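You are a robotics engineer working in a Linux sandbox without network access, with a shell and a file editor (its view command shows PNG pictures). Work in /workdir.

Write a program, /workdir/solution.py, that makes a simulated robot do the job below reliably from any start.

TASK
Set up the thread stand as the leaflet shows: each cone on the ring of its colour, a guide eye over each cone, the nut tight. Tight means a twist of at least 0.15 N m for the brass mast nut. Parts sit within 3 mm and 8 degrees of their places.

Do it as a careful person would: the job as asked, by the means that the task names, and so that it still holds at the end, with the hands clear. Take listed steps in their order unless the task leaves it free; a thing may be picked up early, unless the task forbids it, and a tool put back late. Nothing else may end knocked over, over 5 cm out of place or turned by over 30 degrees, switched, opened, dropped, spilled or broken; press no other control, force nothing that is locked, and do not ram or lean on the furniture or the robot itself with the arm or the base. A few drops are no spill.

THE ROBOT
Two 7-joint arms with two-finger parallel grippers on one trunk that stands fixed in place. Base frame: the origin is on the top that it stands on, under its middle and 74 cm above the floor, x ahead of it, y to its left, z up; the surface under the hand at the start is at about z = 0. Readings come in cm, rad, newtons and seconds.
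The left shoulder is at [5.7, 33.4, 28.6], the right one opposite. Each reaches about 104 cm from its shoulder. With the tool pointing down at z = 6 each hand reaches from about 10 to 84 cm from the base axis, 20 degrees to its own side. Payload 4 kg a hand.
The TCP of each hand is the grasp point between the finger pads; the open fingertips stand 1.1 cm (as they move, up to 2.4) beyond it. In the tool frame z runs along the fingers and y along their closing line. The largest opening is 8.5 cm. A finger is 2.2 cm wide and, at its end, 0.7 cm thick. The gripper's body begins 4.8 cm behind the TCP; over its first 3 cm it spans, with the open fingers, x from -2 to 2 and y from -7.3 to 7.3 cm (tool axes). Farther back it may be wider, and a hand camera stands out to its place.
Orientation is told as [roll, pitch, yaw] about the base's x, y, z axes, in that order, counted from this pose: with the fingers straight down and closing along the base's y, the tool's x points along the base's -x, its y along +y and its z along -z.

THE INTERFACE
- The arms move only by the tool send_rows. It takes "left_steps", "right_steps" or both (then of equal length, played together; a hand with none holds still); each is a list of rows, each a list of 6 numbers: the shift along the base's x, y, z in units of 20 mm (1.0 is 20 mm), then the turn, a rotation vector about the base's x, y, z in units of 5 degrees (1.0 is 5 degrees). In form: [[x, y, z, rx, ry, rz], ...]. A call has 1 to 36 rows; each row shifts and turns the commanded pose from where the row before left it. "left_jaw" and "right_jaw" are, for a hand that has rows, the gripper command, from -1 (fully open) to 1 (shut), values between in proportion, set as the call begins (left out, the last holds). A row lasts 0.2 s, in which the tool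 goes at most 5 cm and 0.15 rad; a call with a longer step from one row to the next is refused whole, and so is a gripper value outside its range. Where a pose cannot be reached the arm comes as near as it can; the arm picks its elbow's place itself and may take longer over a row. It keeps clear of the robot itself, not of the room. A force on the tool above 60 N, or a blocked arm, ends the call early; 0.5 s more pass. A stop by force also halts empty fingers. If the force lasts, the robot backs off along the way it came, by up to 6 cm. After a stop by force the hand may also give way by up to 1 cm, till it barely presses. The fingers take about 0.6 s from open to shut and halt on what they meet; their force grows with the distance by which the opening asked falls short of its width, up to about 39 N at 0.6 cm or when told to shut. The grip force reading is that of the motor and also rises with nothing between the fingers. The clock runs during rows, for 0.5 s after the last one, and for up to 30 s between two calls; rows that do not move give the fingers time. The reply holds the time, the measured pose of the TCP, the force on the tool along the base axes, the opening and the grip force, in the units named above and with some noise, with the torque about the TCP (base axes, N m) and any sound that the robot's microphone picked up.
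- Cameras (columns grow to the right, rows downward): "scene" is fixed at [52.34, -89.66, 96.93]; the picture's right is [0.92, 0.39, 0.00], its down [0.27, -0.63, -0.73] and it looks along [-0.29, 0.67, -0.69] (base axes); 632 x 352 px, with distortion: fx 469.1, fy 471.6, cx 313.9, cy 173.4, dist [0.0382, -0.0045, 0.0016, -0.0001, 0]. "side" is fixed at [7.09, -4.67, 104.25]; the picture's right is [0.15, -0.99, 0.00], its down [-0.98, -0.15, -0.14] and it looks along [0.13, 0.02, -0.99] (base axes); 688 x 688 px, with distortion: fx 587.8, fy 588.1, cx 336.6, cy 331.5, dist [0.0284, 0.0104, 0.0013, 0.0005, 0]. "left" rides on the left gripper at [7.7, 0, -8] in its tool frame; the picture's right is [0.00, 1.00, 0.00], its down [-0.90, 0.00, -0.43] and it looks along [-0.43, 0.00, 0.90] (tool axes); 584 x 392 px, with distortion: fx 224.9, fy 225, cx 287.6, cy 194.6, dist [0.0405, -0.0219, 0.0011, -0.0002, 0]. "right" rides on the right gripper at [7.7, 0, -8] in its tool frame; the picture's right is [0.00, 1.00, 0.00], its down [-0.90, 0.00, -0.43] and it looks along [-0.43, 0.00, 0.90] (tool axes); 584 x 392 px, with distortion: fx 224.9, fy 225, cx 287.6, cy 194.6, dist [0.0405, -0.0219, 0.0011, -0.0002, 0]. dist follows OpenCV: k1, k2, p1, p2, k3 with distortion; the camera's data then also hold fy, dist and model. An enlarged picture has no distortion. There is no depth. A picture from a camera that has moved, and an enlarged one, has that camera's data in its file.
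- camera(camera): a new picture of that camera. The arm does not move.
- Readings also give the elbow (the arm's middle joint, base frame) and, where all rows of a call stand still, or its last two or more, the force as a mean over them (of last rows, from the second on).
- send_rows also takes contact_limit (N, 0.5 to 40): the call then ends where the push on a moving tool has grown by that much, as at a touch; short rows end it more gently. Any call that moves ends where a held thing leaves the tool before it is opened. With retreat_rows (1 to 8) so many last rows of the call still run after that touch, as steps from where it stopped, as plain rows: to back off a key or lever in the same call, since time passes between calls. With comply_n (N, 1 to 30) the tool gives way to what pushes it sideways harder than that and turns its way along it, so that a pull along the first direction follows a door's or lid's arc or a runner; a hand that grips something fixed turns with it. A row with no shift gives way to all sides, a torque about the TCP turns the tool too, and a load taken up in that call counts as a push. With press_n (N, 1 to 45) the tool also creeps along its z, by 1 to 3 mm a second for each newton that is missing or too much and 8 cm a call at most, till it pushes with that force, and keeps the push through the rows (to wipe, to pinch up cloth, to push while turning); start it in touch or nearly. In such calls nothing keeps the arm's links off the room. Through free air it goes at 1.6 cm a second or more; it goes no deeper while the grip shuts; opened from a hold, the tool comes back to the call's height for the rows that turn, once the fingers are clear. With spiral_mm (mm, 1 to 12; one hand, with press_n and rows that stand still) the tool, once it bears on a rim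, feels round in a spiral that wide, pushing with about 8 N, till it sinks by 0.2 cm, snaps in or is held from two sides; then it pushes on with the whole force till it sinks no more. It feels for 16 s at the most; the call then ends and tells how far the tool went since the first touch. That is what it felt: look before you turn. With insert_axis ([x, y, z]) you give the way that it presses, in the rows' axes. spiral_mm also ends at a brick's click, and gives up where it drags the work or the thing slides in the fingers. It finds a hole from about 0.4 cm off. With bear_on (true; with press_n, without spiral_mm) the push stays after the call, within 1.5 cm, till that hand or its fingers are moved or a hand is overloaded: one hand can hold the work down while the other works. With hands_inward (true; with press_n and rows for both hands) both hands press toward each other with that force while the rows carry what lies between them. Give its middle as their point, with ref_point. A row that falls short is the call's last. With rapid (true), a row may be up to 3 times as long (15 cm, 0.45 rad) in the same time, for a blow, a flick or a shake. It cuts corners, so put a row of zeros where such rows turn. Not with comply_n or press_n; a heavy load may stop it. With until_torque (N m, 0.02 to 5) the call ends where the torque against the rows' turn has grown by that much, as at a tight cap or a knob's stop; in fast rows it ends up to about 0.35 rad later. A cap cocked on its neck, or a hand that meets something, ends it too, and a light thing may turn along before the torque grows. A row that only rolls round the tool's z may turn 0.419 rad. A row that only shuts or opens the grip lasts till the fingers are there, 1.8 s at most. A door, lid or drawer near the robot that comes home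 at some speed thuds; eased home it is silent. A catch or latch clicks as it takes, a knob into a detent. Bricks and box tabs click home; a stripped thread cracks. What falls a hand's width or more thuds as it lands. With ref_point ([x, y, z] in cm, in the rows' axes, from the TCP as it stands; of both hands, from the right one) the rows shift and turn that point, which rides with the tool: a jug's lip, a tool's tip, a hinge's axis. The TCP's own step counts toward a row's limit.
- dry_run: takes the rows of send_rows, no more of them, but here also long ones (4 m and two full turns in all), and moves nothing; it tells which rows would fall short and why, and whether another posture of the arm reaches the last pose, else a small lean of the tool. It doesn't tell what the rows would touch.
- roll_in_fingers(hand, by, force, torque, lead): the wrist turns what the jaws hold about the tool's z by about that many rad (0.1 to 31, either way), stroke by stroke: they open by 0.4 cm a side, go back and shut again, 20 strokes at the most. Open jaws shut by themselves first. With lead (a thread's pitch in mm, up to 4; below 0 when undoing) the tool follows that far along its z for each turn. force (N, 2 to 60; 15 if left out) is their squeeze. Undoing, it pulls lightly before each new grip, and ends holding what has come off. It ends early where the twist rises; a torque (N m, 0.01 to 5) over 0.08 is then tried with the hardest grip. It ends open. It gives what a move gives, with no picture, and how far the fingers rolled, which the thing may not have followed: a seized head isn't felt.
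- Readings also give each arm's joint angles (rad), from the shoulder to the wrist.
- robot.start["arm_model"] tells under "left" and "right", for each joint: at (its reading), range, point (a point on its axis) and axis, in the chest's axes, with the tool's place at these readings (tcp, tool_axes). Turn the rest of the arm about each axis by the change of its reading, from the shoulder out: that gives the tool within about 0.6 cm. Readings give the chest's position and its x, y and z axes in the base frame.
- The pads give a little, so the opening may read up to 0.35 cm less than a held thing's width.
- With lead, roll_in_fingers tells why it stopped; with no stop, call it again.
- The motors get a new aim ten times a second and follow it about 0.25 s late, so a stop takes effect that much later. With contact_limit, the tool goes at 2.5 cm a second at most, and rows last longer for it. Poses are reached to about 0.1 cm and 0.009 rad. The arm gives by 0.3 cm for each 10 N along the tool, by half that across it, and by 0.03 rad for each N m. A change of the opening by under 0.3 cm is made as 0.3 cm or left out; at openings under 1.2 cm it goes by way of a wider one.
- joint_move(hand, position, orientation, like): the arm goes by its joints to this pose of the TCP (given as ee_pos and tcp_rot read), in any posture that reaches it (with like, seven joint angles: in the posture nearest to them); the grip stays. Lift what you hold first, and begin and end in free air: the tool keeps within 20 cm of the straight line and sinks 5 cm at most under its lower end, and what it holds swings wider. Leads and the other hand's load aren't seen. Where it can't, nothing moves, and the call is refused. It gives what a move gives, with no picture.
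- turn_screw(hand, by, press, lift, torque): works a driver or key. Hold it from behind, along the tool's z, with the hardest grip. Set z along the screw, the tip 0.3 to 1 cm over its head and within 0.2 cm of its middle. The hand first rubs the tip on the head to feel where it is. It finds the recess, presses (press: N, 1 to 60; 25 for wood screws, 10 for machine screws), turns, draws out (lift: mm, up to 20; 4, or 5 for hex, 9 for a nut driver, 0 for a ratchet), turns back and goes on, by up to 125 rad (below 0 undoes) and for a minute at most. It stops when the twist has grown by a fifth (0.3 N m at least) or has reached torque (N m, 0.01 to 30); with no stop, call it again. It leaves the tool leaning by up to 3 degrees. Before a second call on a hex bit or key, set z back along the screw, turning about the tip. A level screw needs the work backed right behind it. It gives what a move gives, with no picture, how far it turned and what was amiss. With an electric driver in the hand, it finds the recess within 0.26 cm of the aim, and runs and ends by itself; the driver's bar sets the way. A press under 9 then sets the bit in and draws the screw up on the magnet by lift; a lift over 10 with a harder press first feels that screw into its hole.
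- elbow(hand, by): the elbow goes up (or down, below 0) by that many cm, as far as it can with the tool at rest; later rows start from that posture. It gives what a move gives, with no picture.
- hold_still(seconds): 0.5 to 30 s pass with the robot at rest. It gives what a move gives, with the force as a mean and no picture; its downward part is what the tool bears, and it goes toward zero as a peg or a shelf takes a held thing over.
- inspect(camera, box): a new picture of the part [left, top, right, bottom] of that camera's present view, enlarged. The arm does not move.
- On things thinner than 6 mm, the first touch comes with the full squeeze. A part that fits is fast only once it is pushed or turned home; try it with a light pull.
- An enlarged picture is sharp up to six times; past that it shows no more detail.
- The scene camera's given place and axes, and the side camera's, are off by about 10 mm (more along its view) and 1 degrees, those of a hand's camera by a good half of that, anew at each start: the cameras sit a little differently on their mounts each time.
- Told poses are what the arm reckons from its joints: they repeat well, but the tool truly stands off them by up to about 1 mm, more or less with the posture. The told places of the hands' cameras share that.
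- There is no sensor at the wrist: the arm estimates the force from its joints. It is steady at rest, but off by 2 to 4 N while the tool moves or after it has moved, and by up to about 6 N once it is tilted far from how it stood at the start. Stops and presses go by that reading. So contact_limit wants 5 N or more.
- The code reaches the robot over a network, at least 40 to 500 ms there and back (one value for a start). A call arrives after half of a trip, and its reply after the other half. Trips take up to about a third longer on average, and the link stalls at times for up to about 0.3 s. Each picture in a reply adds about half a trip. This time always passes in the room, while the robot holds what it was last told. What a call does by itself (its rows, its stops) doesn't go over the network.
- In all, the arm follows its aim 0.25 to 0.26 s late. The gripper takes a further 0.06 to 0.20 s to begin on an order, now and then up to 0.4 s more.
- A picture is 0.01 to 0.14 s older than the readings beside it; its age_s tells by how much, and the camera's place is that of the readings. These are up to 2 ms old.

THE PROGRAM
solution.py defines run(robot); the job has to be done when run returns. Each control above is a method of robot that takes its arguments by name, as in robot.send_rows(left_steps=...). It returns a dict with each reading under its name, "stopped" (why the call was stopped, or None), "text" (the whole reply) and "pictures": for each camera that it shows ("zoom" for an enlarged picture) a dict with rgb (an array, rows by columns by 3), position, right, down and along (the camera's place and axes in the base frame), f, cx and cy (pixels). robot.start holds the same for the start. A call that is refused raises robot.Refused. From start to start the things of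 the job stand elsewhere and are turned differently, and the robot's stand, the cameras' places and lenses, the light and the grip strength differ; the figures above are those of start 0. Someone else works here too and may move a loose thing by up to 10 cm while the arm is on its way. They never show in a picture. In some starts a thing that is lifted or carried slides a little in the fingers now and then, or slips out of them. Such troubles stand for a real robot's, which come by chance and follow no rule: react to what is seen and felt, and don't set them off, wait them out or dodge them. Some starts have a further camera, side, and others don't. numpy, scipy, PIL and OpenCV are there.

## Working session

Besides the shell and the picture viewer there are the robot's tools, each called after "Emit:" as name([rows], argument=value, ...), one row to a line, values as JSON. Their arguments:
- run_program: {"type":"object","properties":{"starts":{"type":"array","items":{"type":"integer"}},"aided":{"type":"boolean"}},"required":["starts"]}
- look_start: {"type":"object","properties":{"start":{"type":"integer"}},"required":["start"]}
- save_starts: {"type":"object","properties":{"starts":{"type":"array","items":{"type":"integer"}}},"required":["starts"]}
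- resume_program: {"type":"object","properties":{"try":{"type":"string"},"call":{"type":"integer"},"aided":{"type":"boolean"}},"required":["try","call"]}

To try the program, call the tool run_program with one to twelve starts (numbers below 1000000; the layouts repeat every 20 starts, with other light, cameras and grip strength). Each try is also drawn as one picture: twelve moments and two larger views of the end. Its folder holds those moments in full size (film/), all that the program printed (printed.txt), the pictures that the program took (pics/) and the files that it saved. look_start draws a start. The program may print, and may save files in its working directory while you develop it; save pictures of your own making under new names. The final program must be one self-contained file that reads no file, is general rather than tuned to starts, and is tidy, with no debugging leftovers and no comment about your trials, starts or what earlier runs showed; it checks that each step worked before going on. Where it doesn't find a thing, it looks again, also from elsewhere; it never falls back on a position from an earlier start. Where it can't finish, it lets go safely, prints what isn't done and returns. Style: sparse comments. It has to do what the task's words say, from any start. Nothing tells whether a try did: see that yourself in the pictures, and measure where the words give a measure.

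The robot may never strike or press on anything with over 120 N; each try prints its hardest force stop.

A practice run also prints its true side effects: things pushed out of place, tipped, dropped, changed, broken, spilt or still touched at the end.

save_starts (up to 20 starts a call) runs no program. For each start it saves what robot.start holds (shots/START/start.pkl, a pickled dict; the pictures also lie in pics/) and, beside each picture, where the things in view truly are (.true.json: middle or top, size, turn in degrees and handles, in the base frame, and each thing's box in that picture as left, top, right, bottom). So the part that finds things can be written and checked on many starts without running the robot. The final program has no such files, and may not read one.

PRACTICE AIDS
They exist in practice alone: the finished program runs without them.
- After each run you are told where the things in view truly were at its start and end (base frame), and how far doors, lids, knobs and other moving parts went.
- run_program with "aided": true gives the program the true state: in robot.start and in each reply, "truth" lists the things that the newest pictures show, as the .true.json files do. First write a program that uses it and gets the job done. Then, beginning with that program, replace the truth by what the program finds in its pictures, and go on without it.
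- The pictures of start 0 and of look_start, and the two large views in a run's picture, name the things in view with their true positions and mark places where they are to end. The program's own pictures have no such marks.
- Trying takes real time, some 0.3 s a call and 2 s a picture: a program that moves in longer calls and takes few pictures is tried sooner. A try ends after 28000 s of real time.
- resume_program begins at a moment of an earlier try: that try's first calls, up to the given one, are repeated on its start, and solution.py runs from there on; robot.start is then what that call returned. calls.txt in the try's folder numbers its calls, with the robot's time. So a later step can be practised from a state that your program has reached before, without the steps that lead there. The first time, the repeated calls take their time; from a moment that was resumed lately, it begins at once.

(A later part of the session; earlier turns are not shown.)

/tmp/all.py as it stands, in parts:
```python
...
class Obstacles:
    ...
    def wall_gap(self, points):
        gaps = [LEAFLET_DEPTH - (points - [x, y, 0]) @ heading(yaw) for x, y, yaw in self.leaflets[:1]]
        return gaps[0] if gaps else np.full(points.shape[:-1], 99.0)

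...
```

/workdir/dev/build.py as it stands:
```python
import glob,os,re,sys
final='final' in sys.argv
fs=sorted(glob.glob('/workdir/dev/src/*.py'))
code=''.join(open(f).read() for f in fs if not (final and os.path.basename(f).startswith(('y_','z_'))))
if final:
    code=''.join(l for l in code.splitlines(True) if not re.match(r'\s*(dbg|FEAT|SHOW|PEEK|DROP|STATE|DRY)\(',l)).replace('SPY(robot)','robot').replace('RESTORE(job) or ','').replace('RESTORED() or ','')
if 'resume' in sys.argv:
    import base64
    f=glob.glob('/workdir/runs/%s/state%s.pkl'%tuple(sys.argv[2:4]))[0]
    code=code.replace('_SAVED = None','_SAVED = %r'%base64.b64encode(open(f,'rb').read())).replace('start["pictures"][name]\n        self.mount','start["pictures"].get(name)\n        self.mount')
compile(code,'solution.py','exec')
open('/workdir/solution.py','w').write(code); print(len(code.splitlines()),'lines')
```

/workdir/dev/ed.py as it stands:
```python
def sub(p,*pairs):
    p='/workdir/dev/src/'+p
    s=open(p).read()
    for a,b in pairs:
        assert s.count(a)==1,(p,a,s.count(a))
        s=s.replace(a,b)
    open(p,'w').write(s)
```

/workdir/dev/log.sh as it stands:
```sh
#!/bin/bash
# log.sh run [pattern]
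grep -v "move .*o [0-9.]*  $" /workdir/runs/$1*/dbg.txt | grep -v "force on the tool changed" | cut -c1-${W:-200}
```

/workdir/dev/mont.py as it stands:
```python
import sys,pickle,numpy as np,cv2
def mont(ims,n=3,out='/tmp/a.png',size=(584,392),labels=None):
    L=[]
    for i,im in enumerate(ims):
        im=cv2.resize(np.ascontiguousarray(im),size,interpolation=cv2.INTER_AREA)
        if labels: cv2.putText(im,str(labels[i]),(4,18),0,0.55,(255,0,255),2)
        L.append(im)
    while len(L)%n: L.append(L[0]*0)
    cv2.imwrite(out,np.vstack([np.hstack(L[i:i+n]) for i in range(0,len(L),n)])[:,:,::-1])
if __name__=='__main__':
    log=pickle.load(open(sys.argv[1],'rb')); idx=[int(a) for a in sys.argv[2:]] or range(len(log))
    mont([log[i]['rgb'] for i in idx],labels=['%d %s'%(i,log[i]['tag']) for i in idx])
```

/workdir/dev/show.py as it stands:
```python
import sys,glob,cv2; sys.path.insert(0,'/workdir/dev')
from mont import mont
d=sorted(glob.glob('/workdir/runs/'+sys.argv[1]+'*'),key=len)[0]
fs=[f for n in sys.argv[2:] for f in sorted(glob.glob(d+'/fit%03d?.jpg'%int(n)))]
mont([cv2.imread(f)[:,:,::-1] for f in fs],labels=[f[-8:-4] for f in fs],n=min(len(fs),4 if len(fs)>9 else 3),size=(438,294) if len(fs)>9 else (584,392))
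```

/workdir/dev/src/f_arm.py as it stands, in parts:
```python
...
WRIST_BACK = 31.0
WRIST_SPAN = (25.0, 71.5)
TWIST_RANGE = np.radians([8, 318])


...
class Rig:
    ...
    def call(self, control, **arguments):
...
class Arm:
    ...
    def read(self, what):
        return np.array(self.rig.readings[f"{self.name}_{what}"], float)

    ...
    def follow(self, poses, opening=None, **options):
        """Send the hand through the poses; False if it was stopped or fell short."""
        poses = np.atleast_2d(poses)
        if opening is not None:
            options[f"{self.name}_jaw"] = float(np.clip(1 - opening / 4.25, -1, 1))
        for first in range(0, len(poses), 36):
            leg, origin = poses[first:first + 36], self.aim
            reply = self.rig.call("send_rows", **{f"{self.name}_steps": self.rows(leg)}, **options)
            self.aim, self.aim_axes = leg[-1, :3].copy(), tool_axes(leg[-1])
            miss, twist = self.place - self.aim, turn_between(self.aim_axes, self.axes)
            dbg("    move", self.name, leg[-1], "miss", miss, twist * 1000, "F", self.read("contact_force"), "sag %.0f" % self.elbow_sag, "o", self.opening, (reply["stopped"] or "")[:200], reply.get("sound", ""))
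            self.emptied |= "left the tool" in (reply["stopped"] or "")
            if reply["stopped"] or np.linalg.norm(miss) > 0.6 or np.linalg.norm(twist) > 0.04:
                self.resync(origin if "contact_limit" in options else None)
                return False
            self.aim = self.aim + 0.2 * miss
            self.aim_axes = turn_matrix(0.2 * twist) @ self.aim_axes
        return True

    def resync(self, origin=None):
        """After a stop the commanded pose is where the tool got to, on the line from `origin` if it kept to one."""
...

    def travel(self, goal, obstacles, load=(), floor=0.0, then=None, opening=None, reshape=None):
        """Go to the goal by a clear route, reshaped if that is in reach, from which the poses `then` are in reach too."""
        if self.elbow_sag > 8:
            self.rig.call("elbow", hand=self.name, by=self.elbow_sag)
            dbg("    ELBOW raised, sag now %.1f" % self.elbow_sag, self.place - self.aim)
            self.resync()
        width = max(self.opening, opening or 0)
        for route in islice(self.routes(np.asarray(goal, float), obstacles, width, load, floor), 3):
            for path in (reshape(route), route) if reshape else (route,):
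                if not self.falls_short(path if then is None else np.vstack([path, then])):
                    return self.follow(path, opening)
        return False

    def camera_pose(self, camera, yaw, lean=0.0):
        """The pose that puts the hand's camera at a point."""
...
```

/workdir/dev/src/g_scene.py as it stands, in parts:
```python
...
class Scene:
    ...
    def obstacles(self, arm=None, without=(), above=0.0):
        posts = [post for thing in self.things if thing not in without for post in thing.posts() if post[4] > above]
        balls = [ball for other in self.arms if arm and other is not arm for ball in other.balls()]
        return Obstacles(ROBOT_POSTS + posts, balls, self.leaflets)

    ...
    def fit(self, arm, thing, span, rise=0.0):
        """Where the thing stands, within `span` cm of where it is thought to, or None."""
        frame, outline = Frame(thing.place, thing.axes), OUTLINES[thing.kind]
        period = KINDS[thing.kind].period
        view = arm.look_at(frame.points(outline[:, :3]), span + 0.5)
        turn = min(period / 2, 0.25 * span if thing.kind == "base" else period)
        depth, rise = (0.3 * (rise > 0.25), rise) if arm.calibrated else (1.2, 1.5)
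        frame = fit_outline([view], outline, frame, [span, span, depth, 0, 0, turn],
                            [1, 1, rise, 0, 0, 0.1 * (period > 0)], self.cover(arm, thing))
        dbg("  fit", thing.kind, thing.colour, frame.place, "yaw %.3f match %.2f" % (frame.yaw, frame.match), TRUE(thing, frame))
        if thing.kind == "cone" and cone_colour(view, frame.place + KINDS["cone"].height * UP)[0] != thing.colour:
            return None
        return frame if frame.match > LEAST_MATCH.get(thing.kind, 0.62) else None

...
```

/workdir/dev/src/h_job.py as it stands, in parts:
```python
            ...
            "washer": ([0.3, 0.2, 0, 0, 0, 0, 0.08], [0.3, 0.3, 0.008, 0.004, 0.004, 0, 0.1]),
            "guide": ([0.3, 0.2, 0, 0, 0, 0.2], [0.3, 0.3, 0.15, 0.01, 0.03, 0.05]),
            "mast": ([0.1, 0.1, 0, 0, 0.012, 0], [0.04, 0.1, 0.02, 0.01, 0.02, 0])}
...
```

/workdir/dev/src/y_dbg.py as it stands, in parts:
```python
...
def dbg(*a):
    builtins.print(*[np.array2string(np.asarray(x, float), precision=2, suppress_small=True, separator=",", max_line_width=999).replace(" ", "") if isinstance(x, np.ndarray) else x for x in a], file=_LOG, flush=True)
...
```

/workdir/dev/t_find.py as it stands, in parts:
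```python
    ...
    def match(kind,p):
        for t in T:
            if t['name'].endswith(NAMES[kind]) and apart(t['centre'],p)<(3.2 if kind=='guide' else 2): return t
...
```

```bash
cd /workdir; W=220 dev/log.sh 019_start274 | awk '/STEP guide/{f=1} f' | grep -v "let down" | head -120
```

```text
STEP guide 392.3 c330 real 379
pick guide [11.71,-45.11,0.] right [-30.,91.06] cost 7.5
  fit guide  [11.69,-45.,0.] yaw 1.066 match 0.97 #115 c333 true-err [1.29, 0.1, 0.0] 0.1
  fit guide  [11.69,-44.95,0.] yaw 1.067 match 0.81 #116 c336 true-err [1.29, 0.15, -0.0] 0.1
  gripped 2.77 31.7
    move right [11.71,-45.63,7.84,1.59,-0.52] miss [0.,-0.02,-0.6] [-3.35,-1.8,-0.2] F [-0.2,-0.9,-0.2] sag 3 o 1.59 stopped in row 6 (right hand): the held thing left the tool; the commanded pose is now the measured one
DROP guide [11.71,-45.65,7.24] _elbow: [23.82, -51.8, 61.68]
right joints allow a turn about the tool's z of: [4.712, -5.236]
chest position: [-0.02, -0.02, 28.57]
chest axes: [[1.0, 0.0, 0.0], [0.0, 1.0, 0.0], [0.0, 0.0, 1.0]]
stopped in row 6 (right hand): the held thing left the tool; the commanded pose is now the measured one
  picture #117
  picture #118
TROUBLE the guide slipped out of the fingers
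STEP guide 417.8 c343 real 399
  fit guide  [11.35,-44.95,0.] yaw 1.099 match 1.00 #119 c352 true-err [1.25, 0.05, 0.0] -0.1
pick guide [11.35,-44.95,0.] right [36.,235.45] cost 7.9
  fit guide  [12.12,-45.33,0.] yaw 1.251 match 0.39 #120 c355 true-err [2.02, -0.33, 0.0] 8.7
TROUBLE the guide is not where it was
STEP guide 436.1 c356 real 418
    ELBOW raised, sag now 0.6 [0.06,-0.01,0.03]
  fit guide  [11.37,-44.85,0.] yaw 1.098 match 1.00 #121 c366 true-err [1.27, 0.15, -0.0] -0.1
  fit guide  [28.71,-63.83,0.] yaw 1.238 match 0.18 #122 c367 true-err [18.61, -18.83, 0.0] 7.9
pick guide [11.37,-44.85,0.] right [44.,220.41] cost 8.1
  fit guide  [11.38,-44.93,0.] yaw 1.101 match 0.96 #123 c370 true-err [1.28, 0.07, 0.0] 0.1
  fit guide  [11.38,-44.95,0.] yaw 1.100 match 0.94 #124 c373 true-err [1.28, 0.05, -0.0] 0.0
  gripped 2.48 30.9
  hold guide [0.3,-0.04,-0.04] [-0.01,-0.48,-218.18] sq 2.60 match 0.98 #125 c377 true-err [1.23, -0.24, -0.06] 0.5
    dry right (row 29: joint 1 at its end (1 is at the shoulder); short by 1.0 cm and 0.017 rad; another posture of the arm reaches th
    dry right (row 28: joint 1 at its end (1 is at the shoulder); short by 1.0 cm and 0.017 rad; another posture of the arm reaches th
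    dry right (row 29: joint 1 at its end (1 is at the shoulder); short by 1.0 cm and 0.017 rad; another posture of the arm reaches th
    dry right (row 28: joint 1 at its end (1 is at the shoulder); short by 1.1 cm and 0.017 rad; another posture of the arm reaches th
    dry right (row 29: joint 1 at its end (1 is at the shoulder); short by 1.0 cm and 0.017 rad; another posture of the arm reaches th
    dry right (row 27: joint 1 at its end (1 is at the shoulder); short by 1.0 cm and 0.017 rad; another posture of the arm reaches th
    dry right (row 29: joint 1 at its end (1 is at the shoulder); short by 1.0 cm and 0.017 rad; another posture of the arm reaches th
    dry right (row 28: joint 1 at its end (1 is at the shoulder); short by 1.0 cm and 0.017 rad; another posture of the arm reaches th
    dry right (row 29: joint 1 at its end (1 is at the shoulder); short by 1.0 cm and 0.017 rad; another posture of the arm reaches th
    dry right (row 28: joint 1 at its end (1 is at the shoulder); short by 1.1 cm and 0.017 rad; another posture of the arm reaches th
    dry right (row 29: joint 1 at its end (1 is at the shoulder); short by 1.0 cm and 0.017 rad; another posture of the arm reaches th
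    dry right (row 27: joint 1 at its end (1 is at the shoulder); short by 1.0 cm and 0.017 rad; another posture of the arm reaches th
    dry right (row 29: joint 1 at its end (1 is at the shoulder); short by 1.0 cm and 0.017 rad; another posture of the arm reaches th
    dry right (row 28: joint 1 at its end (1 is at the shoulder); short by 1.0 cm and 0.017 rad; another posture of the arm reaches th
    dry right (row 29: joint 1 at its end (1 is at the shoulder); short by 1.0 cm and 0.017 rad; another posture of the arm reaches th
    dry right (row 28: joint 1 at its end (1 is at the shoulder); short by 1.1 cm and 0.017 rad; another posture of the arm reaches th
    dry right (row 29: joint 1 at its end (1 is at the shoulder); short by 1.0 cm and 0.017 rad; another posture of the arm reaches th
    dry right (row 27: joint 1 at its end (1 is at the shoulder); short by 1.0 cm and 0.017 rad; another posture of the arm reaches th
    dry right (row 23: joint 3, 4 at its end (1 is at the shoulder); short by 1.0 cm and 0.0 rad; another posture of the arm reaches t
    dry right (row 22: joint 3, 4 at its end (1 is at the shoulder); short by 1.0 cm and 0.0 rad; another posture of the arm reaches t
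    dry right (row 22: joint 1 at its end (1 is at the shoulder); short by 3.8 cm and 0.07 rad; another posture of the arm reaches the
    dry right (row 20: joint 1 at its end (1 is at the shoulder); short by 0.4 cm and 0.017 rad; another posture of the arm reaches th
    dry right (row 22: joint 1 at its end (1 is at the shoulder); short by 3.7 cm and 0.07 rad; another posture of the arm reaches the
    dry right (row 21: joint 1 at its end (1 is at the shoulder); short by 3.7 cm and 0.07 rad; another posture of the arm reaches the
    dry right (row 28: joint 1 at its end (1 is at the shoulder); short by 0.8 cm and 0.0 rad; another posture of the arm reaches the 
    dry right (row 26: joint 1 at its end (1 is at the shoulder); short by 3.5 cm and 0.0 rad; another posture of the arm reaches the 
    dry right (row 28: joint 1 at its end (1 is at the shoulder); short by 0.6 cm and 0.0 rad; another posture of the arm reaches the 
    dry right (row 27: joint 1 at its end (1 is at the shoulder); short by 3.2 cm and 0.0 rad; another posture of the arm reaches the 
    dry right (row 28: joint 1 at its end (1 is at the shoulder); short by 0.7 cm and 0.0 rad; another posture of the arm reaches the 
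    dry right (row 27: joint 1 at its end (1 is at the shoulder); short by 3.1 cm and 0.017 rad; another posture of the arm reaches th
    dry right (row 28: joint 1 at its end (1 is at the shoulder); short by 0.8 cm and 0.0 rad; another posture of the arm reaches the 
    dry right (row 26: joint 1 at its end (1 is at the shoulder); short by 3.5 cm and 0.0 rad; another posture of the arm reaches the 
    dry right (row 28: joint 1 at its end (1 is at the shoulder); short by 0.6 cm and 0.0 rad; another posture of the arm reaches the 
    dry right (row 27: joint 1 at its end (1 is at the shoulder); short by 3.2 cm and 0.0 rad; another posture of the arm reaches the 
    dry right (row 28: joint 1 at its end (1 is at the shoulder); short by 0.7 cm and 0.0 rad; another posture of the arm reaches the 
    dry right (row 27: joint 1 at its end (1 is at the shoulder); short by 3.1 cm and 0.017 rad; another posture of the arm reaches th
    dry right (row 28: joint 1 at its end (1 is at the shoulder); short by 0.8 cm and 0.0 rad; another posture of the arm reaches the 
    dry right (row 26: joint 1 at its end (1 is at the shoulder); short by 3.5 cm and 0.0 rad; another posture of the arm reaches the 
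    dry right (row 28: joint 1 at its end (1 is at the shoulder); short by 0.6 cm and 0.0 rad; another posture of the arm reaches the 
    dry right (row 27: joint 1 at its end (1 is at the shoulder); short by 3.2 cm and 0.0 rad; another posture of the arm reaches the 
    dry right (row 28: joint 1 at its end (1 is at the shoulder); short by 0.7 cm and 0.0 rad; another posture of the arm reaches the 
    dry right (row 27: joint 1 at its end (1 is at the shoulder); short by 3.1 cm and 0.017 rad; another posture of the arm reaches th
    dry right (row 28: joint 1 at its end (1 is at the shoulder); short by 0.8 cm and 0.0 rad; another posture of the arm reaches the 
    dry right (row 26: joint 1 at its end (1 is at the shoulder); short by 3.5 cm and 0.0 rad; another posture of the arm reaches the 
    dry right (row 28: joint 1 at its end (1 is at the shoulder); short by 0.6 cm and 0.0 rad; another posture of the arm reaches the 
    dry right (row 27: joint 1 at its end (1 is at the shoulder); short by 3.2 cm and 0.0 rad; another posture of the arm reaches the 
    dry right (row 28: joint 1 at its end (1 is at the shoulder); short by 0.7 cm and 0.0 rad; another posture of the arm reaches the 
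    dry right (row 27: joint 1 at its end (1 is at the shoulder); short by 3.1 cm and 0.017 rad; another posture of the arm reaches th
    dry right (row 28: joint 1 at its end (1 is at the shoulder); short by 0.5 cm and 0.017 rad; another posture of the arm reaches th
    dry right (row 28: joint 1 at its end (1 is at the shoulder); short by 0.6 cm and 0.017 rad; another posture of the arm reaches th
    dry right (row 29: joint 1 at its end (1 is at the shoulder); short by 3.9 cm and 0.087 rad; another posture of the arm reaches th
    dry right (row 28: joint 1 at its end (1 is at the shoulder); short by 0.6 cm and 0.017 rad; another posture of the arm reaches th
    dry right (row 29: joint 1 at its end (1 is at the shoulder); short by 3.3 cm and 0.07 rad; another posture of the arm reaches the
    dry right (row 28: joint 1 at its end (1 is at the shoulder); short by 3.2 cm and 0.07 rad; another posture of the arm reaches the
    dry right (row 28: joint 1 at its end (1 is at the shoulder); short by 0.5 cm and 0.017 rad; another posture of the arm reaches th
    dry right (row 28: joint 1 at its end (1 is at the shoulder); short by 0.6 cm and 0.017 rad; another posture of the arm reaches th
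    dry right (row 29: joint 1 at its end (1 is at the shoulder); short by 3.9 cm and 0.087 rad; another posture of the arm reaches th
    dry right (row 28: joint 1 at its end (1 is at the shoulder); short by 0.6 cm and 0.017 rad; another posture of the arm reaches th
    dry right (row 29: joint 1 at its end (1 is at the shoulder); short by 3.3 cm and 0.07 rad; another posture of the arm reaches the
    dry right (row 28: joint 1 at its end (1 is at the shoulder); short by 3.2 cm and 0.07 rad; another posture of the arm reaches the
    dry right (row 28: joint 1 at its end (1 is at the shoulder); short by 0.5 cm and 0.017 rad; another posture of the arm reaches th
    dry right (row 28: joint 1 at its end (1 is at the shoulder); short by 0.6 cm and 0.017 rad; another posture of the arm reaches th
    dry right (row 29: joint 1 at its end (1 is at the shoulder); short by 3.9 cm and 0.087 rad; another posture of the arm reaches th
    dry right (row 28: joint 1 at its end (1 is at the shoulder); short by 0.6 cm and 0.017 rad; another posture of the arm reaches th
    dry right (row 29: joint 1 at its end (1 is at the shoulder); short by 3.3 cm and 0.07 rad; another posture of the arm reaches the
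    dry right (row 28: joint 1 at its end (1 is at the shoulder); short by 3.2 cm and 0.07 rad; another posture of the arm reaches the
    dry right (row 28: joint 1 at its end (1 is at the shoulder); short by 0.5 cm and 0.017 rad; another posture of the arm reaches th
    dry right (row 28: joint 1 at its end (1 is at the shoulder); short by 0.6 cm and 0.017 rad; another posture of the arm reaches th
    dry right (row 29: joint 1 at its end (1 is at the shoulder); short by 3.9 cm and 0.087 rad; another posture of the arm reaches th
    dry right (row 28: joint 1 at its end (1 is at the shoulder); short by 0.6 cm and 0.017 rad; another posture of the arm reaches th
    dry right (row 29: joint 1 at its end (1 is at the shoulder); short by 3.3 cm and 0.07 rad; another posture of the arm reaches the
    dry right (row 28: joint 1 at its end (1 is at the shoulder); short by 3.2 cm and 0.07 rad; another posture of the arm reaches the
  hold guide [0.01,0.01,0.] [-1.77,-1.84,-2.42] sq 2.60 match 0.96 #126 c452 true-err [1.26, 0.08, -0.06] 0.6
STEP guide 489.4 c457 real 487
pick guide [40.13,-46.28,0.] right [0.,220.41] cost 2.2
TRUTH new place thread guide [38.9,-46.3,0.8] tilt 0 yaw 93.0 c460
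  fit guide  [40.01,-45.38,0.] yaw 1.261 match 0.33 #127 c460 true-err [1.11, 0.92, -0.0] 9.2
TROUBLE the guide is not where it was
STEP guide 492.6 c461 real 489
  fit guide  [40.12,-46.25,0.] yaw 1.096 match 1.00 #128 c470 true-err [1.22, 0.05, 0.0] -0.2
pick guide [40.12,-46.25,0.] right [0.,220.29] cost 6.1
  fit guide  [40.03,-45.49,0.] yaw 1.241 match 0.34 #129 c473 true-err [1.13, 0.81, -0.0] 8.1
TROUBLE the guide is not where it was
STEP guide 498.9 c474 real 496
  fit guide  [59.08,-89.03,0.] yaw 1.723 match 0.14 #130 c483 true-err [20.18, -42.73, -0.0] 35.7
  fit guide  [40.11,-46.27,0.] yaw 1.096 match 1.00 #131 c484 true-err [1.21, 0.03, -0.0] -0.2
  fit guide  [36.5,-63.69,0.] yaw -0.295 match 0.12 #132 c485 true-err [-2.4, -17.39, 0.0] 40.1
pick guide [40.11,-46.27,0.] right [0.,220.29] cost 10.1
  fit guide  [40.95,-46.62,0.] yaw 1.264 match 0.30 #133 c488 true-err [2.05, -0.32, -0.0] 9.4
TROUBLE the guide is not where it was
STEP guide 505.3 c489 real 505
  fit guide  [40.12,-46.25,0.] yaw 1.096 match 1.00 #134 c498 true-err [1.22, 0.05, 0.0] -0.2
```

```bash
cd /workdir; W=220 dev/log.sh 019_start265 | grep -n -B14 -A25 "does not get" | head -90; cat runs/019_start274/printed.txt
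```

```text
96-  fit base  [27.75,10.06,-0.02] yaw -0.770 match 0.97 #58 c219 true-err [-0.05, -0.14, -0.02] -0.1
97-  hold holder [0.08,0.02,-0.06] [0.17,-1.57,0.] sq 3.55 match 0.96 #59 c220 true-err [0.03, -0.12, 0.04]
98-  fit base  [27.77,10.07,-0.03] yaw -0.770 match 0.96 #60 c223 true-err [-0.03, -0.13, -0.03] -0.1
99-  hold holder [-0.1,0.05,0.04] [-0.15,1.14,-0.] sq 3.55 match 0.96 #61 c224 true-err [0.01, -0.13, 0.01]
100-  inserted: short 0.08 F [0.8,0.5,2.5]
101-  fit holder  [29.05,15.32,2.2] yaw -0.770 match 0.95 #62 c229 true-err [-0.05, -0.18, -0.0]
102-STEP holder 288.7 c229 real 285
103-pick holder [8.48,-3.76,0.] right [44.,330.] cost 9.0
104-    move right [9.51,-4.35,17.14,-0.52,0.77] miss [0.17,0.24,3.9] [-2.07,-26.54,-24.38] F [-0.4,1.,3.1] sag 5 o 5.2 stopped in row 19 (right hand): the arm was blocked (upper arm on something outside); the commanded pose
105-pick holder [8.48,-3.76,0.] left [-22.,142.5] cost 9.6
106-  fit holder  [8.45,-3.71,0.] yaw 0.000 match 0.95 #63 c237 true-err [-0.15, -0.01, 0.0]
107-  fit holder  [8.45,-3.73,0.] yaw 0.000 match 0.97 #64 c240 true-err [-0.15, -0.03, 0.0]
108-  gripped 3.52 36.4
109-  hold holder [0.04,0.1,0.05] [-3.44,-0.65,0.] sq 3.55 match 0.99 #65 c244 true-err [-0.13, -0.02, -0.01]
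110:TROUBLE the left arm does not get the holder to its seat
111-    let down [13.57,10.55,7.52,4.5]
112-  hold holder [-0.02,-0.01,0.02] [-1.91,0.22,0.] sq 3.55 match 1.00 #66 c248 true-err [-0.07, -0.02, 0.05]
113-STEP holder 335.9 c253 real 312
114-pick holder [8.45,-3.73,0.] left [44.,352.5] cost 11.2
115-  fit holder  [8.53,-3.68,0.] yaw 0.000 match 1.00 #67 c256 true-err [-0.07, 0.12, 0.0]
116-  fit holder  [8.53,-3.69,0.] yaw 0.000 match 1.00 #68 c259 true-err [-0.07, 0.11, 0.0]
117-  gripped 3.47 40.9
118-  hold holder [-0.02,0.04,-0.05] [-0.25,-3.79,0.] sq 3.55 match 0.95 #69 c263 true-err [-0.06, 0.07, -0.05]
119-    ELBOW raised, sag now 0.4 [-0.03,-0.,-0.03]
120-    let down [7.45,10.48,13.5,13.5,10.5,7.5,7.5,8.5,8.5,8.5,6.9]
121-  fit base  [27.6,10.14,-0.02] yaw -0.769 match 0.71 #70 c267 true-err [-0.2, -0.06, -0.02] -0.1
122-  hold holder [-0.09,-0.,0.02] [0.66,-2.01,0.] sq 3.55 match 0.91 #71 c268 true-err [-0.13, 0.03, 0.01]
123-  fit base  [27.63,10.18,-0.02] yaw -0.769 match 0.68 #72 c271 true-err [-0.17, -0.02, -0.02] -0.1
124-  hold holder [0.11,0.01,0.] [0.28,-0.4,0.] sq 3.55 match 0.89 #73 c272 true-err [-0.12, 0.01, -0.02]
125-  inserted: short 0.01 F [-1.5,-0.8,2.2]
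126-  fit holder  [22.4,8.69,2.12] yaw -0.769 match 0.90 #74 c277 true-err [-0.1, -0.01, -0.08]
127-STEP blue cone 373.0 c277 real 344
128-pick cone [49.39,16.4,0.] left [0.,90.] cost 0.3
129-  fit cone blue [49.38,16.4,0.] yaw 0.000 match 0.98 #75 c280 true-err [-0.12, -0.0, 0.0]
130-  fit cone blue [49.4,16.42,0.] yaw 0.000 match 1.00 #76 c283 true-err [-0.1, 0.02, 0.0]
131-  gripped 4.65 32.5
132-  hold cone [0.05,0.14,-0.05] [0.35,-0.94,0.] sq 4.80 match 0.77 #77 c287 true-err [-0.12, -0.05, -0.05]
133-  hold cone [0.05,0.14,-0.05] [0.35,-0.94,0.] sq 4.80 match 0.77 #78 c287 true-err [-0.12, -0.05, -0.05]
134-    let down [4.5,7.5,10.5,12.5,12.5,12.5,12.5,11.5,8.5,8.5,7.1]
135-  fit base  [27.67,10.23,-0.06] yaw -0.770 match 0.97 #79 c290 true-err [-0.13, 0.03, -0.06] -0.1
Trying again: the cone slipped out of the fingers.
Trying again: the guide slipped out of the fingers.
Trying again: the guide is not where it was.
Trying again: the guide is not where it was.
Trying again: the guide is not where it was.
Trying again: the guide is not where it was.
The thread stand is set up.
```

```bash
cd /workdir; python3 dev/show.py 019_start274 127 129 133 120; ls runs/019_start265 | grep -v fit | head -30; grep -n "blocked" runs/0*/dbg.txt | cut -c1-260
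```

```text
calls.txt
dbg.txt
film
film.png
pics
printed.txt
solution.py
state110.pkl
state134.pkl
state158.pkl
state183.pkl
state206.pkl
state229.pkl
state253.pkl
state277.pkl
state300.pkl
state323.pkl
state346.pkl
state374.pkl
state398.pkl
state421.pkl
state432.pkl
state438.pkl
state449.pkl
state455.pkl
state458.pkl
state459.pkl
state469.pkl
runs/016_start205/dbg.txt:224:    move right [9.62,-4.37,17.14,-0.52,0.77] miss [0.24,0.4,4.03] [-11.4,-36.23,-37.57] F [-1.4,-0.3,1.9] o 5.12 stopped in row 19 (right hand): the arm was blocked (upper arm on something outside); the commanded pose is now the m
runs/017_start225/dbg.txt:203:    move right [9.68,-4.34,17.14,-0.52,0.77] miss [0.41,-0.05,2.66] [-3.08,-30.41,-1.04] F [0.8,-1.2,4.2] sag 5 o 5.12 stopped in row 19 (right hand): the arm was blocked (upper arm on something outside); the commanded pose is now
runs/019_start265/dbg.txt:189:    move right [9.51,-4.35,17.14,-0.52,0.77] miss [0.17,0.24,3.9] [-2.07,-26.54,-24.38] F [-0.4,1.,3.1] sag 5 o 5.2 stopped in row 19 (right hand): the arm was blocked (upper arm on something outside); the commanded pose is now th
```

View /tmp/a.png

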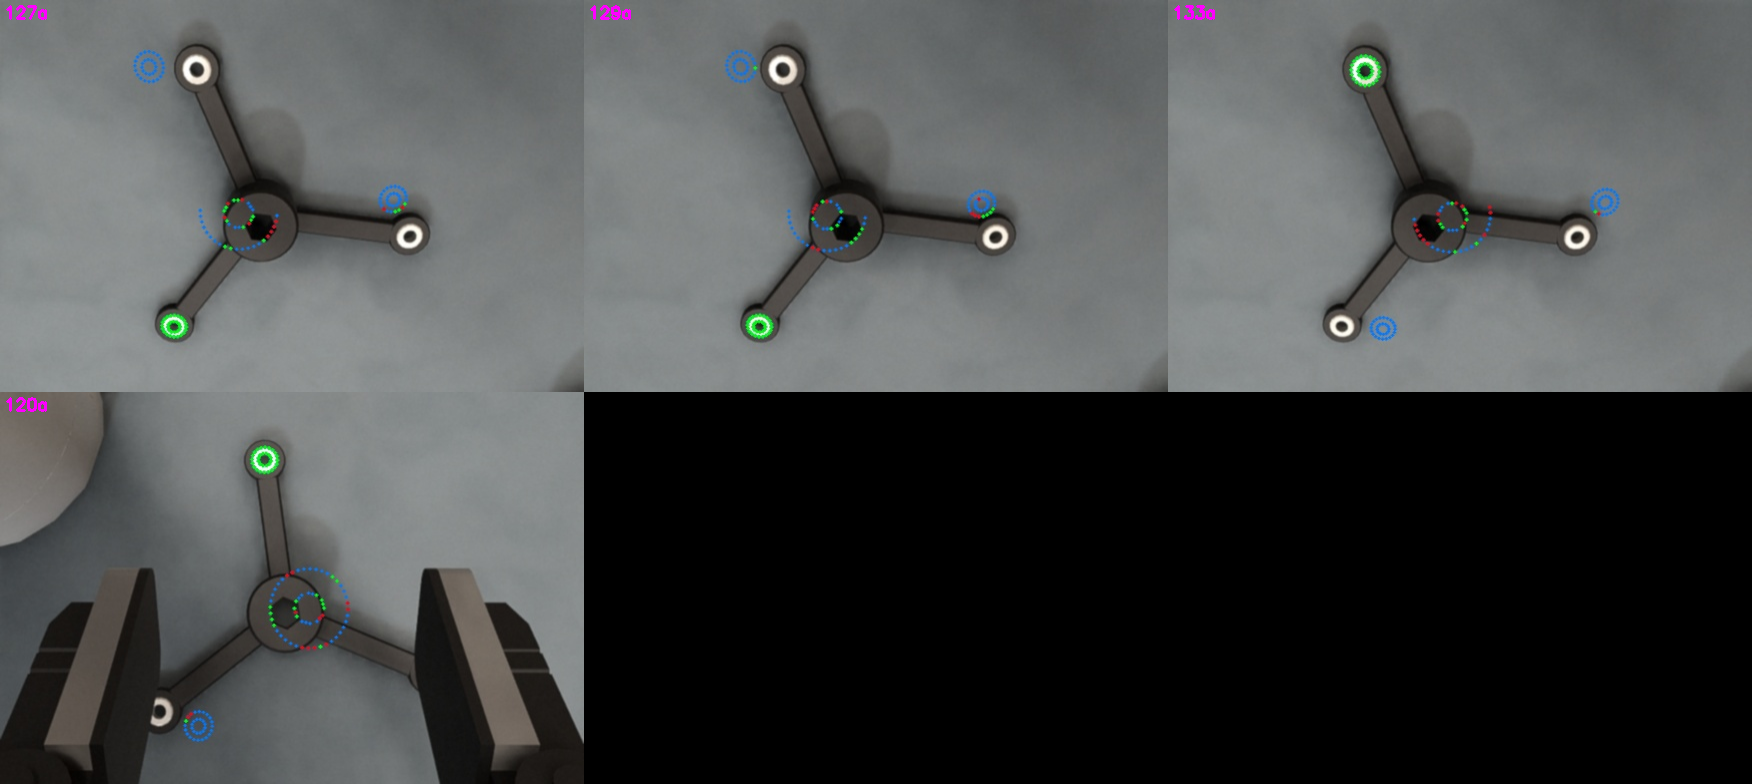

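```bash
cd /workdir; sed -n 228,236p runs/019_start265/calls.txt | cut -c1-400; sed -n 183,192p runs/019_start265/dbg.txt | cut -c1-330; grep -h "guide is off" runs/01[6-9]*/dbg.txt | awk '{print $5}' | sort -n | tr '\n' ' '; ls shots/5 shots/5/pics; grep leaflet runs/019_start265/dbg.txt
```

```text
228 288.7 s send_rows
229 288.8 s inspect
230 290.0 s dry_run
231 295.2 s send_rows
232 295.4 s dry_run
233 299.4 s send_rows
234 299.6 s dry_run
235 307.5 s send_rows
236 310.5 s send_rows
  inserted: short 0.08 F [0.8,0.5,2.5]
    move right [29.02,15.38,5.96,-2.21,-0.26] miss [-0.01,0.02,0.] [-0.66,0.5,-1.11] F [0.7,0.5,2.2] sag 0 o 4.71  
    move right [29.02,15.38,17.19,-2.21,-0.26] miss [0.02,-0.,0.08] [0.27,-0.2,-0.89] F [-0.2,-0.2,-0.2] sag 0 o 4.71  
  fit holder  [29.05,15.32,2.2] yaw -0.770 match 0.95 #62 c229 true-err [-0.05, -0.18, -0.0]
STEP holder 288.7 c229 real 285
pick holder [8.48,-3.76,0.] right [44.,330.] cost 9.0
    move right [9.51,-4.35,17.14,-0.52,0.77] miss [0.17,0.24,3.9] [-2.07,-26.54,-24.38] F [-0.4,1.,3.1] sag 5 o 5.2 stopped in row 19 (right hand): the arm was blocked (upper arm on something outside); the commanded pose is now the measured one 
    move right [26.33,-24.06,42.,-1.57,0.] miss [0.02,-0.06,0.03] [0.,-2.,1.29] F [-1.,-0.4,1.5] sag 1 o 5.2  
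pick holder [8.48,-3.76,0.] left [-22.,142.5] cost 9.6
    move left [8.73,-3.95,42.,1.99,-0.27] miss [0.08,-0.,-0.07] [1.81,3.99,4.68] F [-1.6,-0.8,1.2] sag 0 o 5.13  
-9.3 -9.1 -8.4 -8.2 -8.1 -7.9 -7.6 -7.4 -7.2 -7.0 -7.0 -7.0 -6.8 -6.8 -6.8 -6.4 -6.3 -6.3 -6.3 -6.3 -6.2 -6.2 -6.1 -6.0 -6.0 -6.0 -5.9 -5.6 -5.5 -5.4 -5.4 -5.3 -5.3 -5.2 -5.2 -5.0 -4.9 -4.8 -4.6 -3.8 -2.7 -1.8 -1.7 -1.5 -1.3 -1.3 -1.1 -1.1 -1.1 -1.0 -1.0 -1.0 -0.9 -0.9 -0.9 -0.8 -0.8 -0.8 -0.8 -0.8 -0.8 -0.8 -0.8 -0.8 -0.7 -0.7 -0.6 -0.6 -0.6 -0.6 -0.6 -0.6 -0.5 -0.4 -0.4 -0.4 -0.3 -0.3 0.0 0.2 0.6 shots/5:
pics
start.pkl

shots/5/pics:
000_left.json
000_left.png
000_left.true.json
000_right.json
000_right.png
000_right.true.json
000_scene.json
000_scene.png
000_scene.true.json
000_side.json
000_side.png
000_side.true.json
leaflet [41.92,-5.97,-0.79] 1.97 true-err [0.45, 0.2, -0.0]
leaflet [40.8,-5.99,-0.79] 2.57 true-err [-0.68, 0.19, -0.0]
```

View /workdir/runs/019_start265/film.png

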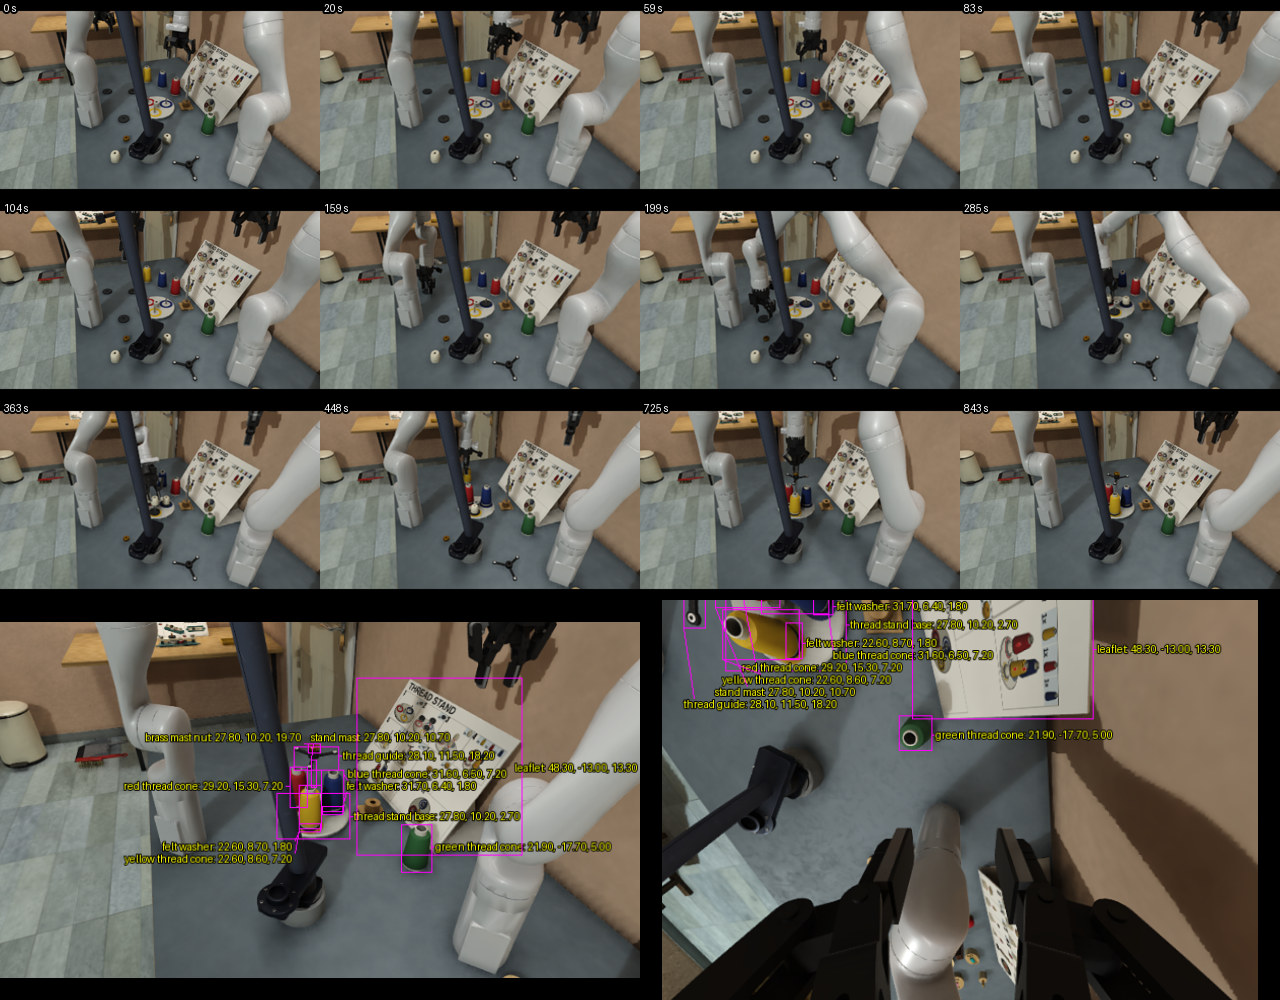

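```bash
cd /workdir; cat dev/data.py | head -30; cat dev/t_reach.py | head -60; cat > /tmp/elb.py <<'E'
import re,glob,numpy as np
rows=[]
for f in sorted(glob.glob('/workdir/runs/01[789]_*/dbg.txt')):
    leaf=None; out=[]
    for l in open(f):
        m=re.match(r'leaflet \[(.*?)\]',l)
        if m: leaf=np.array(eval('['+m[1]+']'))
        m=re.match(r'\s+move (\w+) \[(.*?)\].*sag (-?\d+)',l)
        if m and leaf is not None:
            s=1 if m[1]=='left' else -1; p=np.array(eval('['+m[2]+']')); sag=float(m[3])
            S=np.array([5.7,33.4*s,28.6]); h=np.array([np.cos(p[3]),np.sin(p[3]),0])
            W=p[:3]+31*(np.sin(p[4])*h+np.cos(p[4])*np.array([0,0,1]))
            d=np.linalg.norm(W-S); u=(W-S)/d; a=(42.05**2-31.4**2+d*d)/(2*d); r=np.sqrt(max(42.05**2-a*a,0))
            n=np.array([0,0,1])-u*u[2]; n/=np.linalg.norm(n); t=np.cross(u,n)
            ang=np.arccos(np.clip(1-sag/max(r*n[2],1e-3),-1,1))
            w=np.array([np.cos(leaf[2]),np.sin(leaf[2]),0])
            gap=lambda E:19.3-(E-np.r_[leaf[:2],0])@w
            g=[gap(S+a*u+r*(np.cos(k)*n+np.sin(k)*t)) for k in (ang,-ang,0)]
            out.append((min(g[:2]),g[2],np.degrees(ang),m[1],p.round(1).tolist(),gap(S)))
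    o=min(out); print(f.split('/')[3],int(f.split('start')[1].split('/')[0])%20,'worst %.1f top %.1f swivel %.0f'%o[:3],o[3:5],'shoulder %.0f'%o[5],'max swivel %.0f'%max(x[2] for x in out))
E
python3 /tmp/elb.py | sort -k2,2n
```

```text
import glob,pickle,cv2,numpy as np,sys,os
sys.path.insert(0,os.path.dirname(__file__))
np.set_printoptions(suppress=True,precision=2,linewidth=170)
def src(*parts):
    ns={'__name__':'builtins'}
    fs=sorted(glob.glob('/workdir/dev/src/*.py'))
    code=''.join(open(f).read() for f in fs if not os.path.basename(f).startswith(('y_','z_')))
    exec(compile(code,'/tmp/all.py','exec'),ns); open('/tmp/all.py','w').write(code)
    ns['dbg']=lambda *a:None; ns['WALL']=lambda p:99
    return ns
def surveys():
    for f in sorted(glob.glob('/workdir/runs/00[67]_*/log.pkl')):
        d=pickle.load(open(f,'rb'))
        for e in d['log']: e['pic']['rgb']=cv2.imdecode(e['pic']['rgb'],1)
        yield f.split('/')[-2],d
def load_fit(S,run,n):
    d=pickle.load(open(glob.glob('/workdir/runs/%s*/fit%03d.pkl'%(run,n))[0],'rb')); vs=[]
    for w in d['views']:
        v=S['View'].__new__(S['View']); vars(v).update(w); v.rgb=cv2.imdecode(w['png'],1).astype(np.float32); vs.append(v)
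    return vs,S['Frame'](d['place'],d['axes'],d['match']),d['rows']
def overlay(v,fr,rows,gain=1):
    im=(v.rgb*gain).clip(0,255).astype(np.uint8).copy()
    for u in v.project(fr.points(rows[:,:3])): cv2.circle(im,tuple(np.round(u*16).astype(int)),14,(255,0,255),-1,cv2.LINE_AA,4)
    return im
import sys,pickle,time; sys.path.insert(0,'/workdir/dev')
from data import *; from layouts import layout
S=src(); S.update(STATE=lambda *a:None); globals().update({k:v for k,v in S.items() if not k.startswith('__')})
NAMES={'felt washer':'washer','cone holder':'holder','thread cone':'cone','thread guide':'guide','brass mast nut':'nut','mast block':'block','stand base':'base','stand mast':'mast'}
class R:
    Refused=Exception
def make(n):
    r=R(); r.start=pickle.load(open('/workdir/shots/%d/start.pkl'%n,'rb')); job=Job(r); job.things=[]
    for t in layout(n):
        k=next((v for a,v in NAMES.items() if t['name'].endswith(a)),None); yaw=np.radians(t['yaw']+90); c=np.array(t['centre'],float)
        if t['name']=='leaflet': job.leaflets=[(*(c-9.65*heading(yaw))[:2],yaw)]
        if k:
            p=c*[1,1,0]+(0.8*UP if k=='mast' else 0)
            if k=='guide': p=p-1.4*heading(yaw)
            job.things.append(Thing(k,p,yaw if KINDS[k].period else 0,t['name'].split()[0] if k=='cone' else ''))
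    job.base=job.all_of('base')[0]
    for s,c in zip([s for s in job.steps if s.kind=='cone'],('blue','red','yellow')): s.colour=c
    return job
if __name__=='__main__':
  for n in map(int,sys.argv[1:]) if sys.argv[1:] else range(20):
    job=make(n); out=[]; t0=time.time()
    for step in job.steps:
        host=job.fitted(step.host); seat=Thing(step.kind,host.place+host.axes@step.seat,host.yaw,step.colour)
        leans=LEANS if step.host=='base' else LEANS[:1]
        options=[(t,job.transfers(t,seat,leans)) for t in job.loose(step.kind,step.colour)]
        thing,ways=min(options,key=lambda o:o[1][0][0] if o[1] else np.inf)
        if ways: out.append('%s%s%d/%.0f'%(step.kind[0],ways[0][1].name[0].upper(),round(np.degrees(ways[0][2])),ways[0][0]))
        else:
            c=[(job.stance_costs(a,thing,l).min()+9*abs(l),a.name[0],round(np.degrees(l))) for a in job.arms for l in LEANS]
            out.append('%s:RELAY(%.0f,%s,%d)'%(step.kind,*min(c)))
        thing.place,thing.yaw=seat.place,seat.yaw; step.part=thing; job.riders.append(thing)
    print(n,' '.join(out),'%.0fs'%(time.time()-t0),flush=True)
017_start220 0 worst 36.3 top 45.0 swivel 31 ('left', [41.5, -12.5, 8.1, 2.4, -0.0]) shoulder 66 max swivel 36
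019_start260 0 worst 37.4 top 50.6 swivel 36 ('left', [34.1, -0.8, 27.5, -0.1, 0.0]) shoulder 59 max swivel 39
017_start221 1 worst 36.8 top 41.3 swivel 48 ('left', [50.5, 22.9, 2.2, 2.9, 0.0]) shoulder 70 max swivel 51
018_start241 1 worst 38.9 top 38.9 swivel 0 ('left', [50.7, 23.0, 2.2, 1.2, 0.0]) shoulder 67 max swivel 36
019_start262 2 worst 38.9 top 45.7 swivel 24 ('left', [46.8, -3.9, 8.2, 2.1, 0.0]) shoulder 68 max swivel 36
017_start223 3 worst 39.7 top 39.7 swivel 0 ('left', [36.9, 37.2, 2.2, -1.7, 0.0]) shoulder 63 max swivel 31
018_start223 3 worst 33.4 top 44.8 swivel 34 ('right', [33.7, -8.5, 3.5, -2.9, -0.0]) shoulder 63 max swivel 47
018_start243 3 worst 33.5 top 45.2 swivel 34 ('right', [33.7, -8.3, 3.5, -2.9, -0.0]) shoulder 63 max swivel 47
017_start224 4 worst 32.7 top 42.2 swivel 39 ('left', [39.5, -21.9, 3.2, 1.1, 0.6]) shoulder 68 max swivel 39
019_start264 4 worst 39.5 top 48.9 swivel 29 ('left', [30.9, -26.8, 7.9, 1.1, 0.6]) shoulder 68 max swivel 30
017_start225 5 worst 5.9 top 23.4 swivel 34 ('right', [9.7, -4.3, 17.1, -0.5, 0.8]) shoulder 25 max swivel 56
019_start265 5 worst 5.5 top 23.0 swivel 34 ('right', [9.5, -4.4, 17.1, -0.5, 0.8]) shoulder 25 max swivel 57
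017_start226 6 worst 41.9 top 43.4 swivel 15 ('left', [18.1, 28.5, 3.8, -3.1, -0.5]) shoulder 69 max swivel 29
018_start226 6 worst 41.9 top 43.4 swivel 15 ('left', [18.2, 28.5, 3.8, -3.1, -0.5]) shoulder 69 max swivel 43
018_start246 6 worst 41.0 top 45.5 swivel 15 ('left', [38.2, 8.4, 2.8, 2.9, 0.0]) shoulder 67 max swivel 21
019_start266 6 worst 30.4 top 44.9 swivel 52 ('left', [38.0, 8.2, 2.8, 2.9, -0.0]) shoulder 66 max swivel 66
018_start247 7 worst 42.8 top 45.2 swivel 15 ('right', [45.7, -45.6, 8.1, -2.5, 0.0]) shoulder 67 max swivel 26
017_start228 8 worst 39.1 top 51.3 swivel 42 ('left', [42.3, -1.1, 25.0, -0.3, 0.0]) shoulder 66 max swivel 42
019_start268 8 worst 42.2 top 46.0 swivel 16 ('left', [46.9, 8.1, 8.2, 2.1, 0.0]) shoulder 69 max swivel 36
017_start229 9 worst 37.0 top 37.0 swivel 0 ('left', [54.2, 25.6, 2.2, 1.2, 0.0]) shoulder 66 max swivel 18
019_start269 9 worst 35.9 top 35.9 swivel 0 ('left', [54.3, 25.7, 2.2, 1.0, 0.0]) shoulder 65 max swivel 31
017_start230 10 worst 39.8 top 44.2 swivel 16 ('right', [46.1, -0.1, 2.8, -1.4, 0.0]) shoulder 69 max swivel 31
019_start270 10 worst 37.9 top 42.5 swivel 16 ('right', [46.1, -0.2, 2.8, -1.4, -0.0]) shoulder 66 max swivel 36
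019_start271 11 worst 39.8 top 49.1 swivel 27 ('right', [30.8, 10.9, 10.2, -1.2, 0.5]) shoulder 67 max swivel 47
019_start272 12 worst 30.8 top 39.9 swivel 34 ('left', [28.5, -8.3, 5.6, 1.0, 0.8]) shoulder 66 max swivel 49
018_start253 13 worst 36.7 top 36.7 swivel 0 ('right', [35.2, -27.0, 3.5, 2.9, -0.0]) shoulder 58 max swivel 35
017_start234 14 worst 33.9 top 41.2 swivel 25 ('right', [40.5, 13.2, 2.2, -0.8, -0.0]) shoulder 62 max swivel 30
019_start274 14 worst 28.8 top 43.6 swivel 37 ('right', [39.3, -47.5, 3.2, -2.2, 0.8]) shoulder 61 max swivel 94
019_start275 15 worst 32.2 top 44.1 swivel 40 ('left', [28.2, -4.8, 5.9, 1.1, 0.7]) shoulder 66 max swivel 50
017_start236 16 worst 33.3 top 35.0 swivel 15 ('left', [16.3, 32.3, 2.5, 2.9, -0.5]) shoulder 62 max swivel 59
018_start236 16 worst 35.9 top 40.9 swivel 17 ('left', [41.7, -0.8, 8.3, 2.2, -0.1]) shoulder 62 max swivel 48
018_start256 16 worst 26.2 top 39.3 swivel 57 ('right', [23.7, 4.6, 3.5, -1.3, 0.8]) shoulder 65 max swivel 57
017_start239 19 worst 14.3 top 24.9 swivel 24 ('left', [26.4, 24.0, 42.0, 1.1, 0.0]) shoulder 22 max swivel 38
018_start259 19 worst 12.7 top 21.0 swivel 16 ('left', [20.4, 19.8, 13.9, -0.0, 0.3]) shoulder 23 max swivel 32
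```

```bash
cd /workdir/dev; cp -r src src_v4; python3 - <<'E'
from ed import sub
sub('f_arm.py',
('''    def travel(self, goal, obstacles, load=(), floor=0.0, then=None, opening=None, reshape=None):
        """Go to the goal by a clear route, reshaped if that is in reach, from which the poses `then` are in reach too."""
        if self.elbow_sag > 8:
            self.rig.call("elbow", hand=self.name, by=self.elbow_sag)
            dbg("    ELBOW raised, sag now %.1f" % self.elbow_sag, self.place - self.aim)
            self.resync()
''','''    def mind_elbow(self, obstacles):
        """Put the elbow up again where it has swung far out, or toward a wall."""
        if self.elbow_sag > (0.5 if obstacles.wall_gap(self.read("elbow")) < 17 else 8):
            dbg("    ELBOW wall gap %.1f sag %.1f" % (obstacles.wall_gap(self.read("elbow")), self.elbow_sag))
            self.rig.call("elbow", hand=self.name, by=self.elbow_sag)
            dbg("    ELBOW raised, wall gap %.1f sag now %.1f" % (obstacles.wall_gap(self.read("elbow")), self.elbow_sag), self.place - self.aim)
            self.resync()

    def follow_route(self, path, obstacles, opening):
        if obstacles.wall_gap(self.shoulder) > ELBOW_REACH:
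            return self.follow(path, opening)
        for first in range(0, len(path), 3):
            if not self.follow(path[first:first + 3], opening):
                return False
            self.mind_elbow(obstacles)
        return True

    def travel(self, goal, obstacles, load=(), floor=0.0, then=None, opening=None, reshape=None):
        """Go to the goal by a clear route, reshaped if that is in reach, from which the poses `then` are in reach too."""
        self.mind_elbow(obstacles)
'''),
('''                    return self.follow(path, opening)
        return False

    def camera_pose''','''                    return self.follow_route(path, obstacles, opening)
        return False

    def camera_pose'''),
('''WRIST_SPAN = (25.0, 71.5)
''','''WRIST_SPAN = (25.0, 71.5)
ELBOW_REACH = 49.0
'''),
('"sag %.0f" % self.elbow_sag, "o"','"sag %.0f" % self.elbow_sag, "E", self.read("elbow").round(), "o"'))
sub('g_scene.py',
('''        turn = min(period / 2, 0.25 * span if thing.kind == "base" else period)
''','''        turn = min(period / 2, {"base": 0.25 * span, "guide": 0.3}.get(thing.kind, period))
'''))
E
cd ..; python3 dev/build.py; grep -n "def sub" -A12 dev/ed.py
```

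```text
1800 lines
1:def sub(p,*pairs):
2-    p='/workdir/dev/src/'+p
3-    s=open(p).read()
4-    for a,b in pairs:
5-        assert s.count(a)==1,(p,a,s.count(a))
6-        s=s.replace(a,b)
7-    open(p,'w').write(s)
```

```bash
cd /workdir/dev; python3 - <<'E'
from ed import sub
sub('h_job.py',('"guide": ([0.3, 0.2, 0, 0, 0, 0.2]','"guide": ([0.3, 0.2, 0, 0, 0, 0.3]'))
E
cd ..; python3 dev/build.py
```

```text
1800 lines
```

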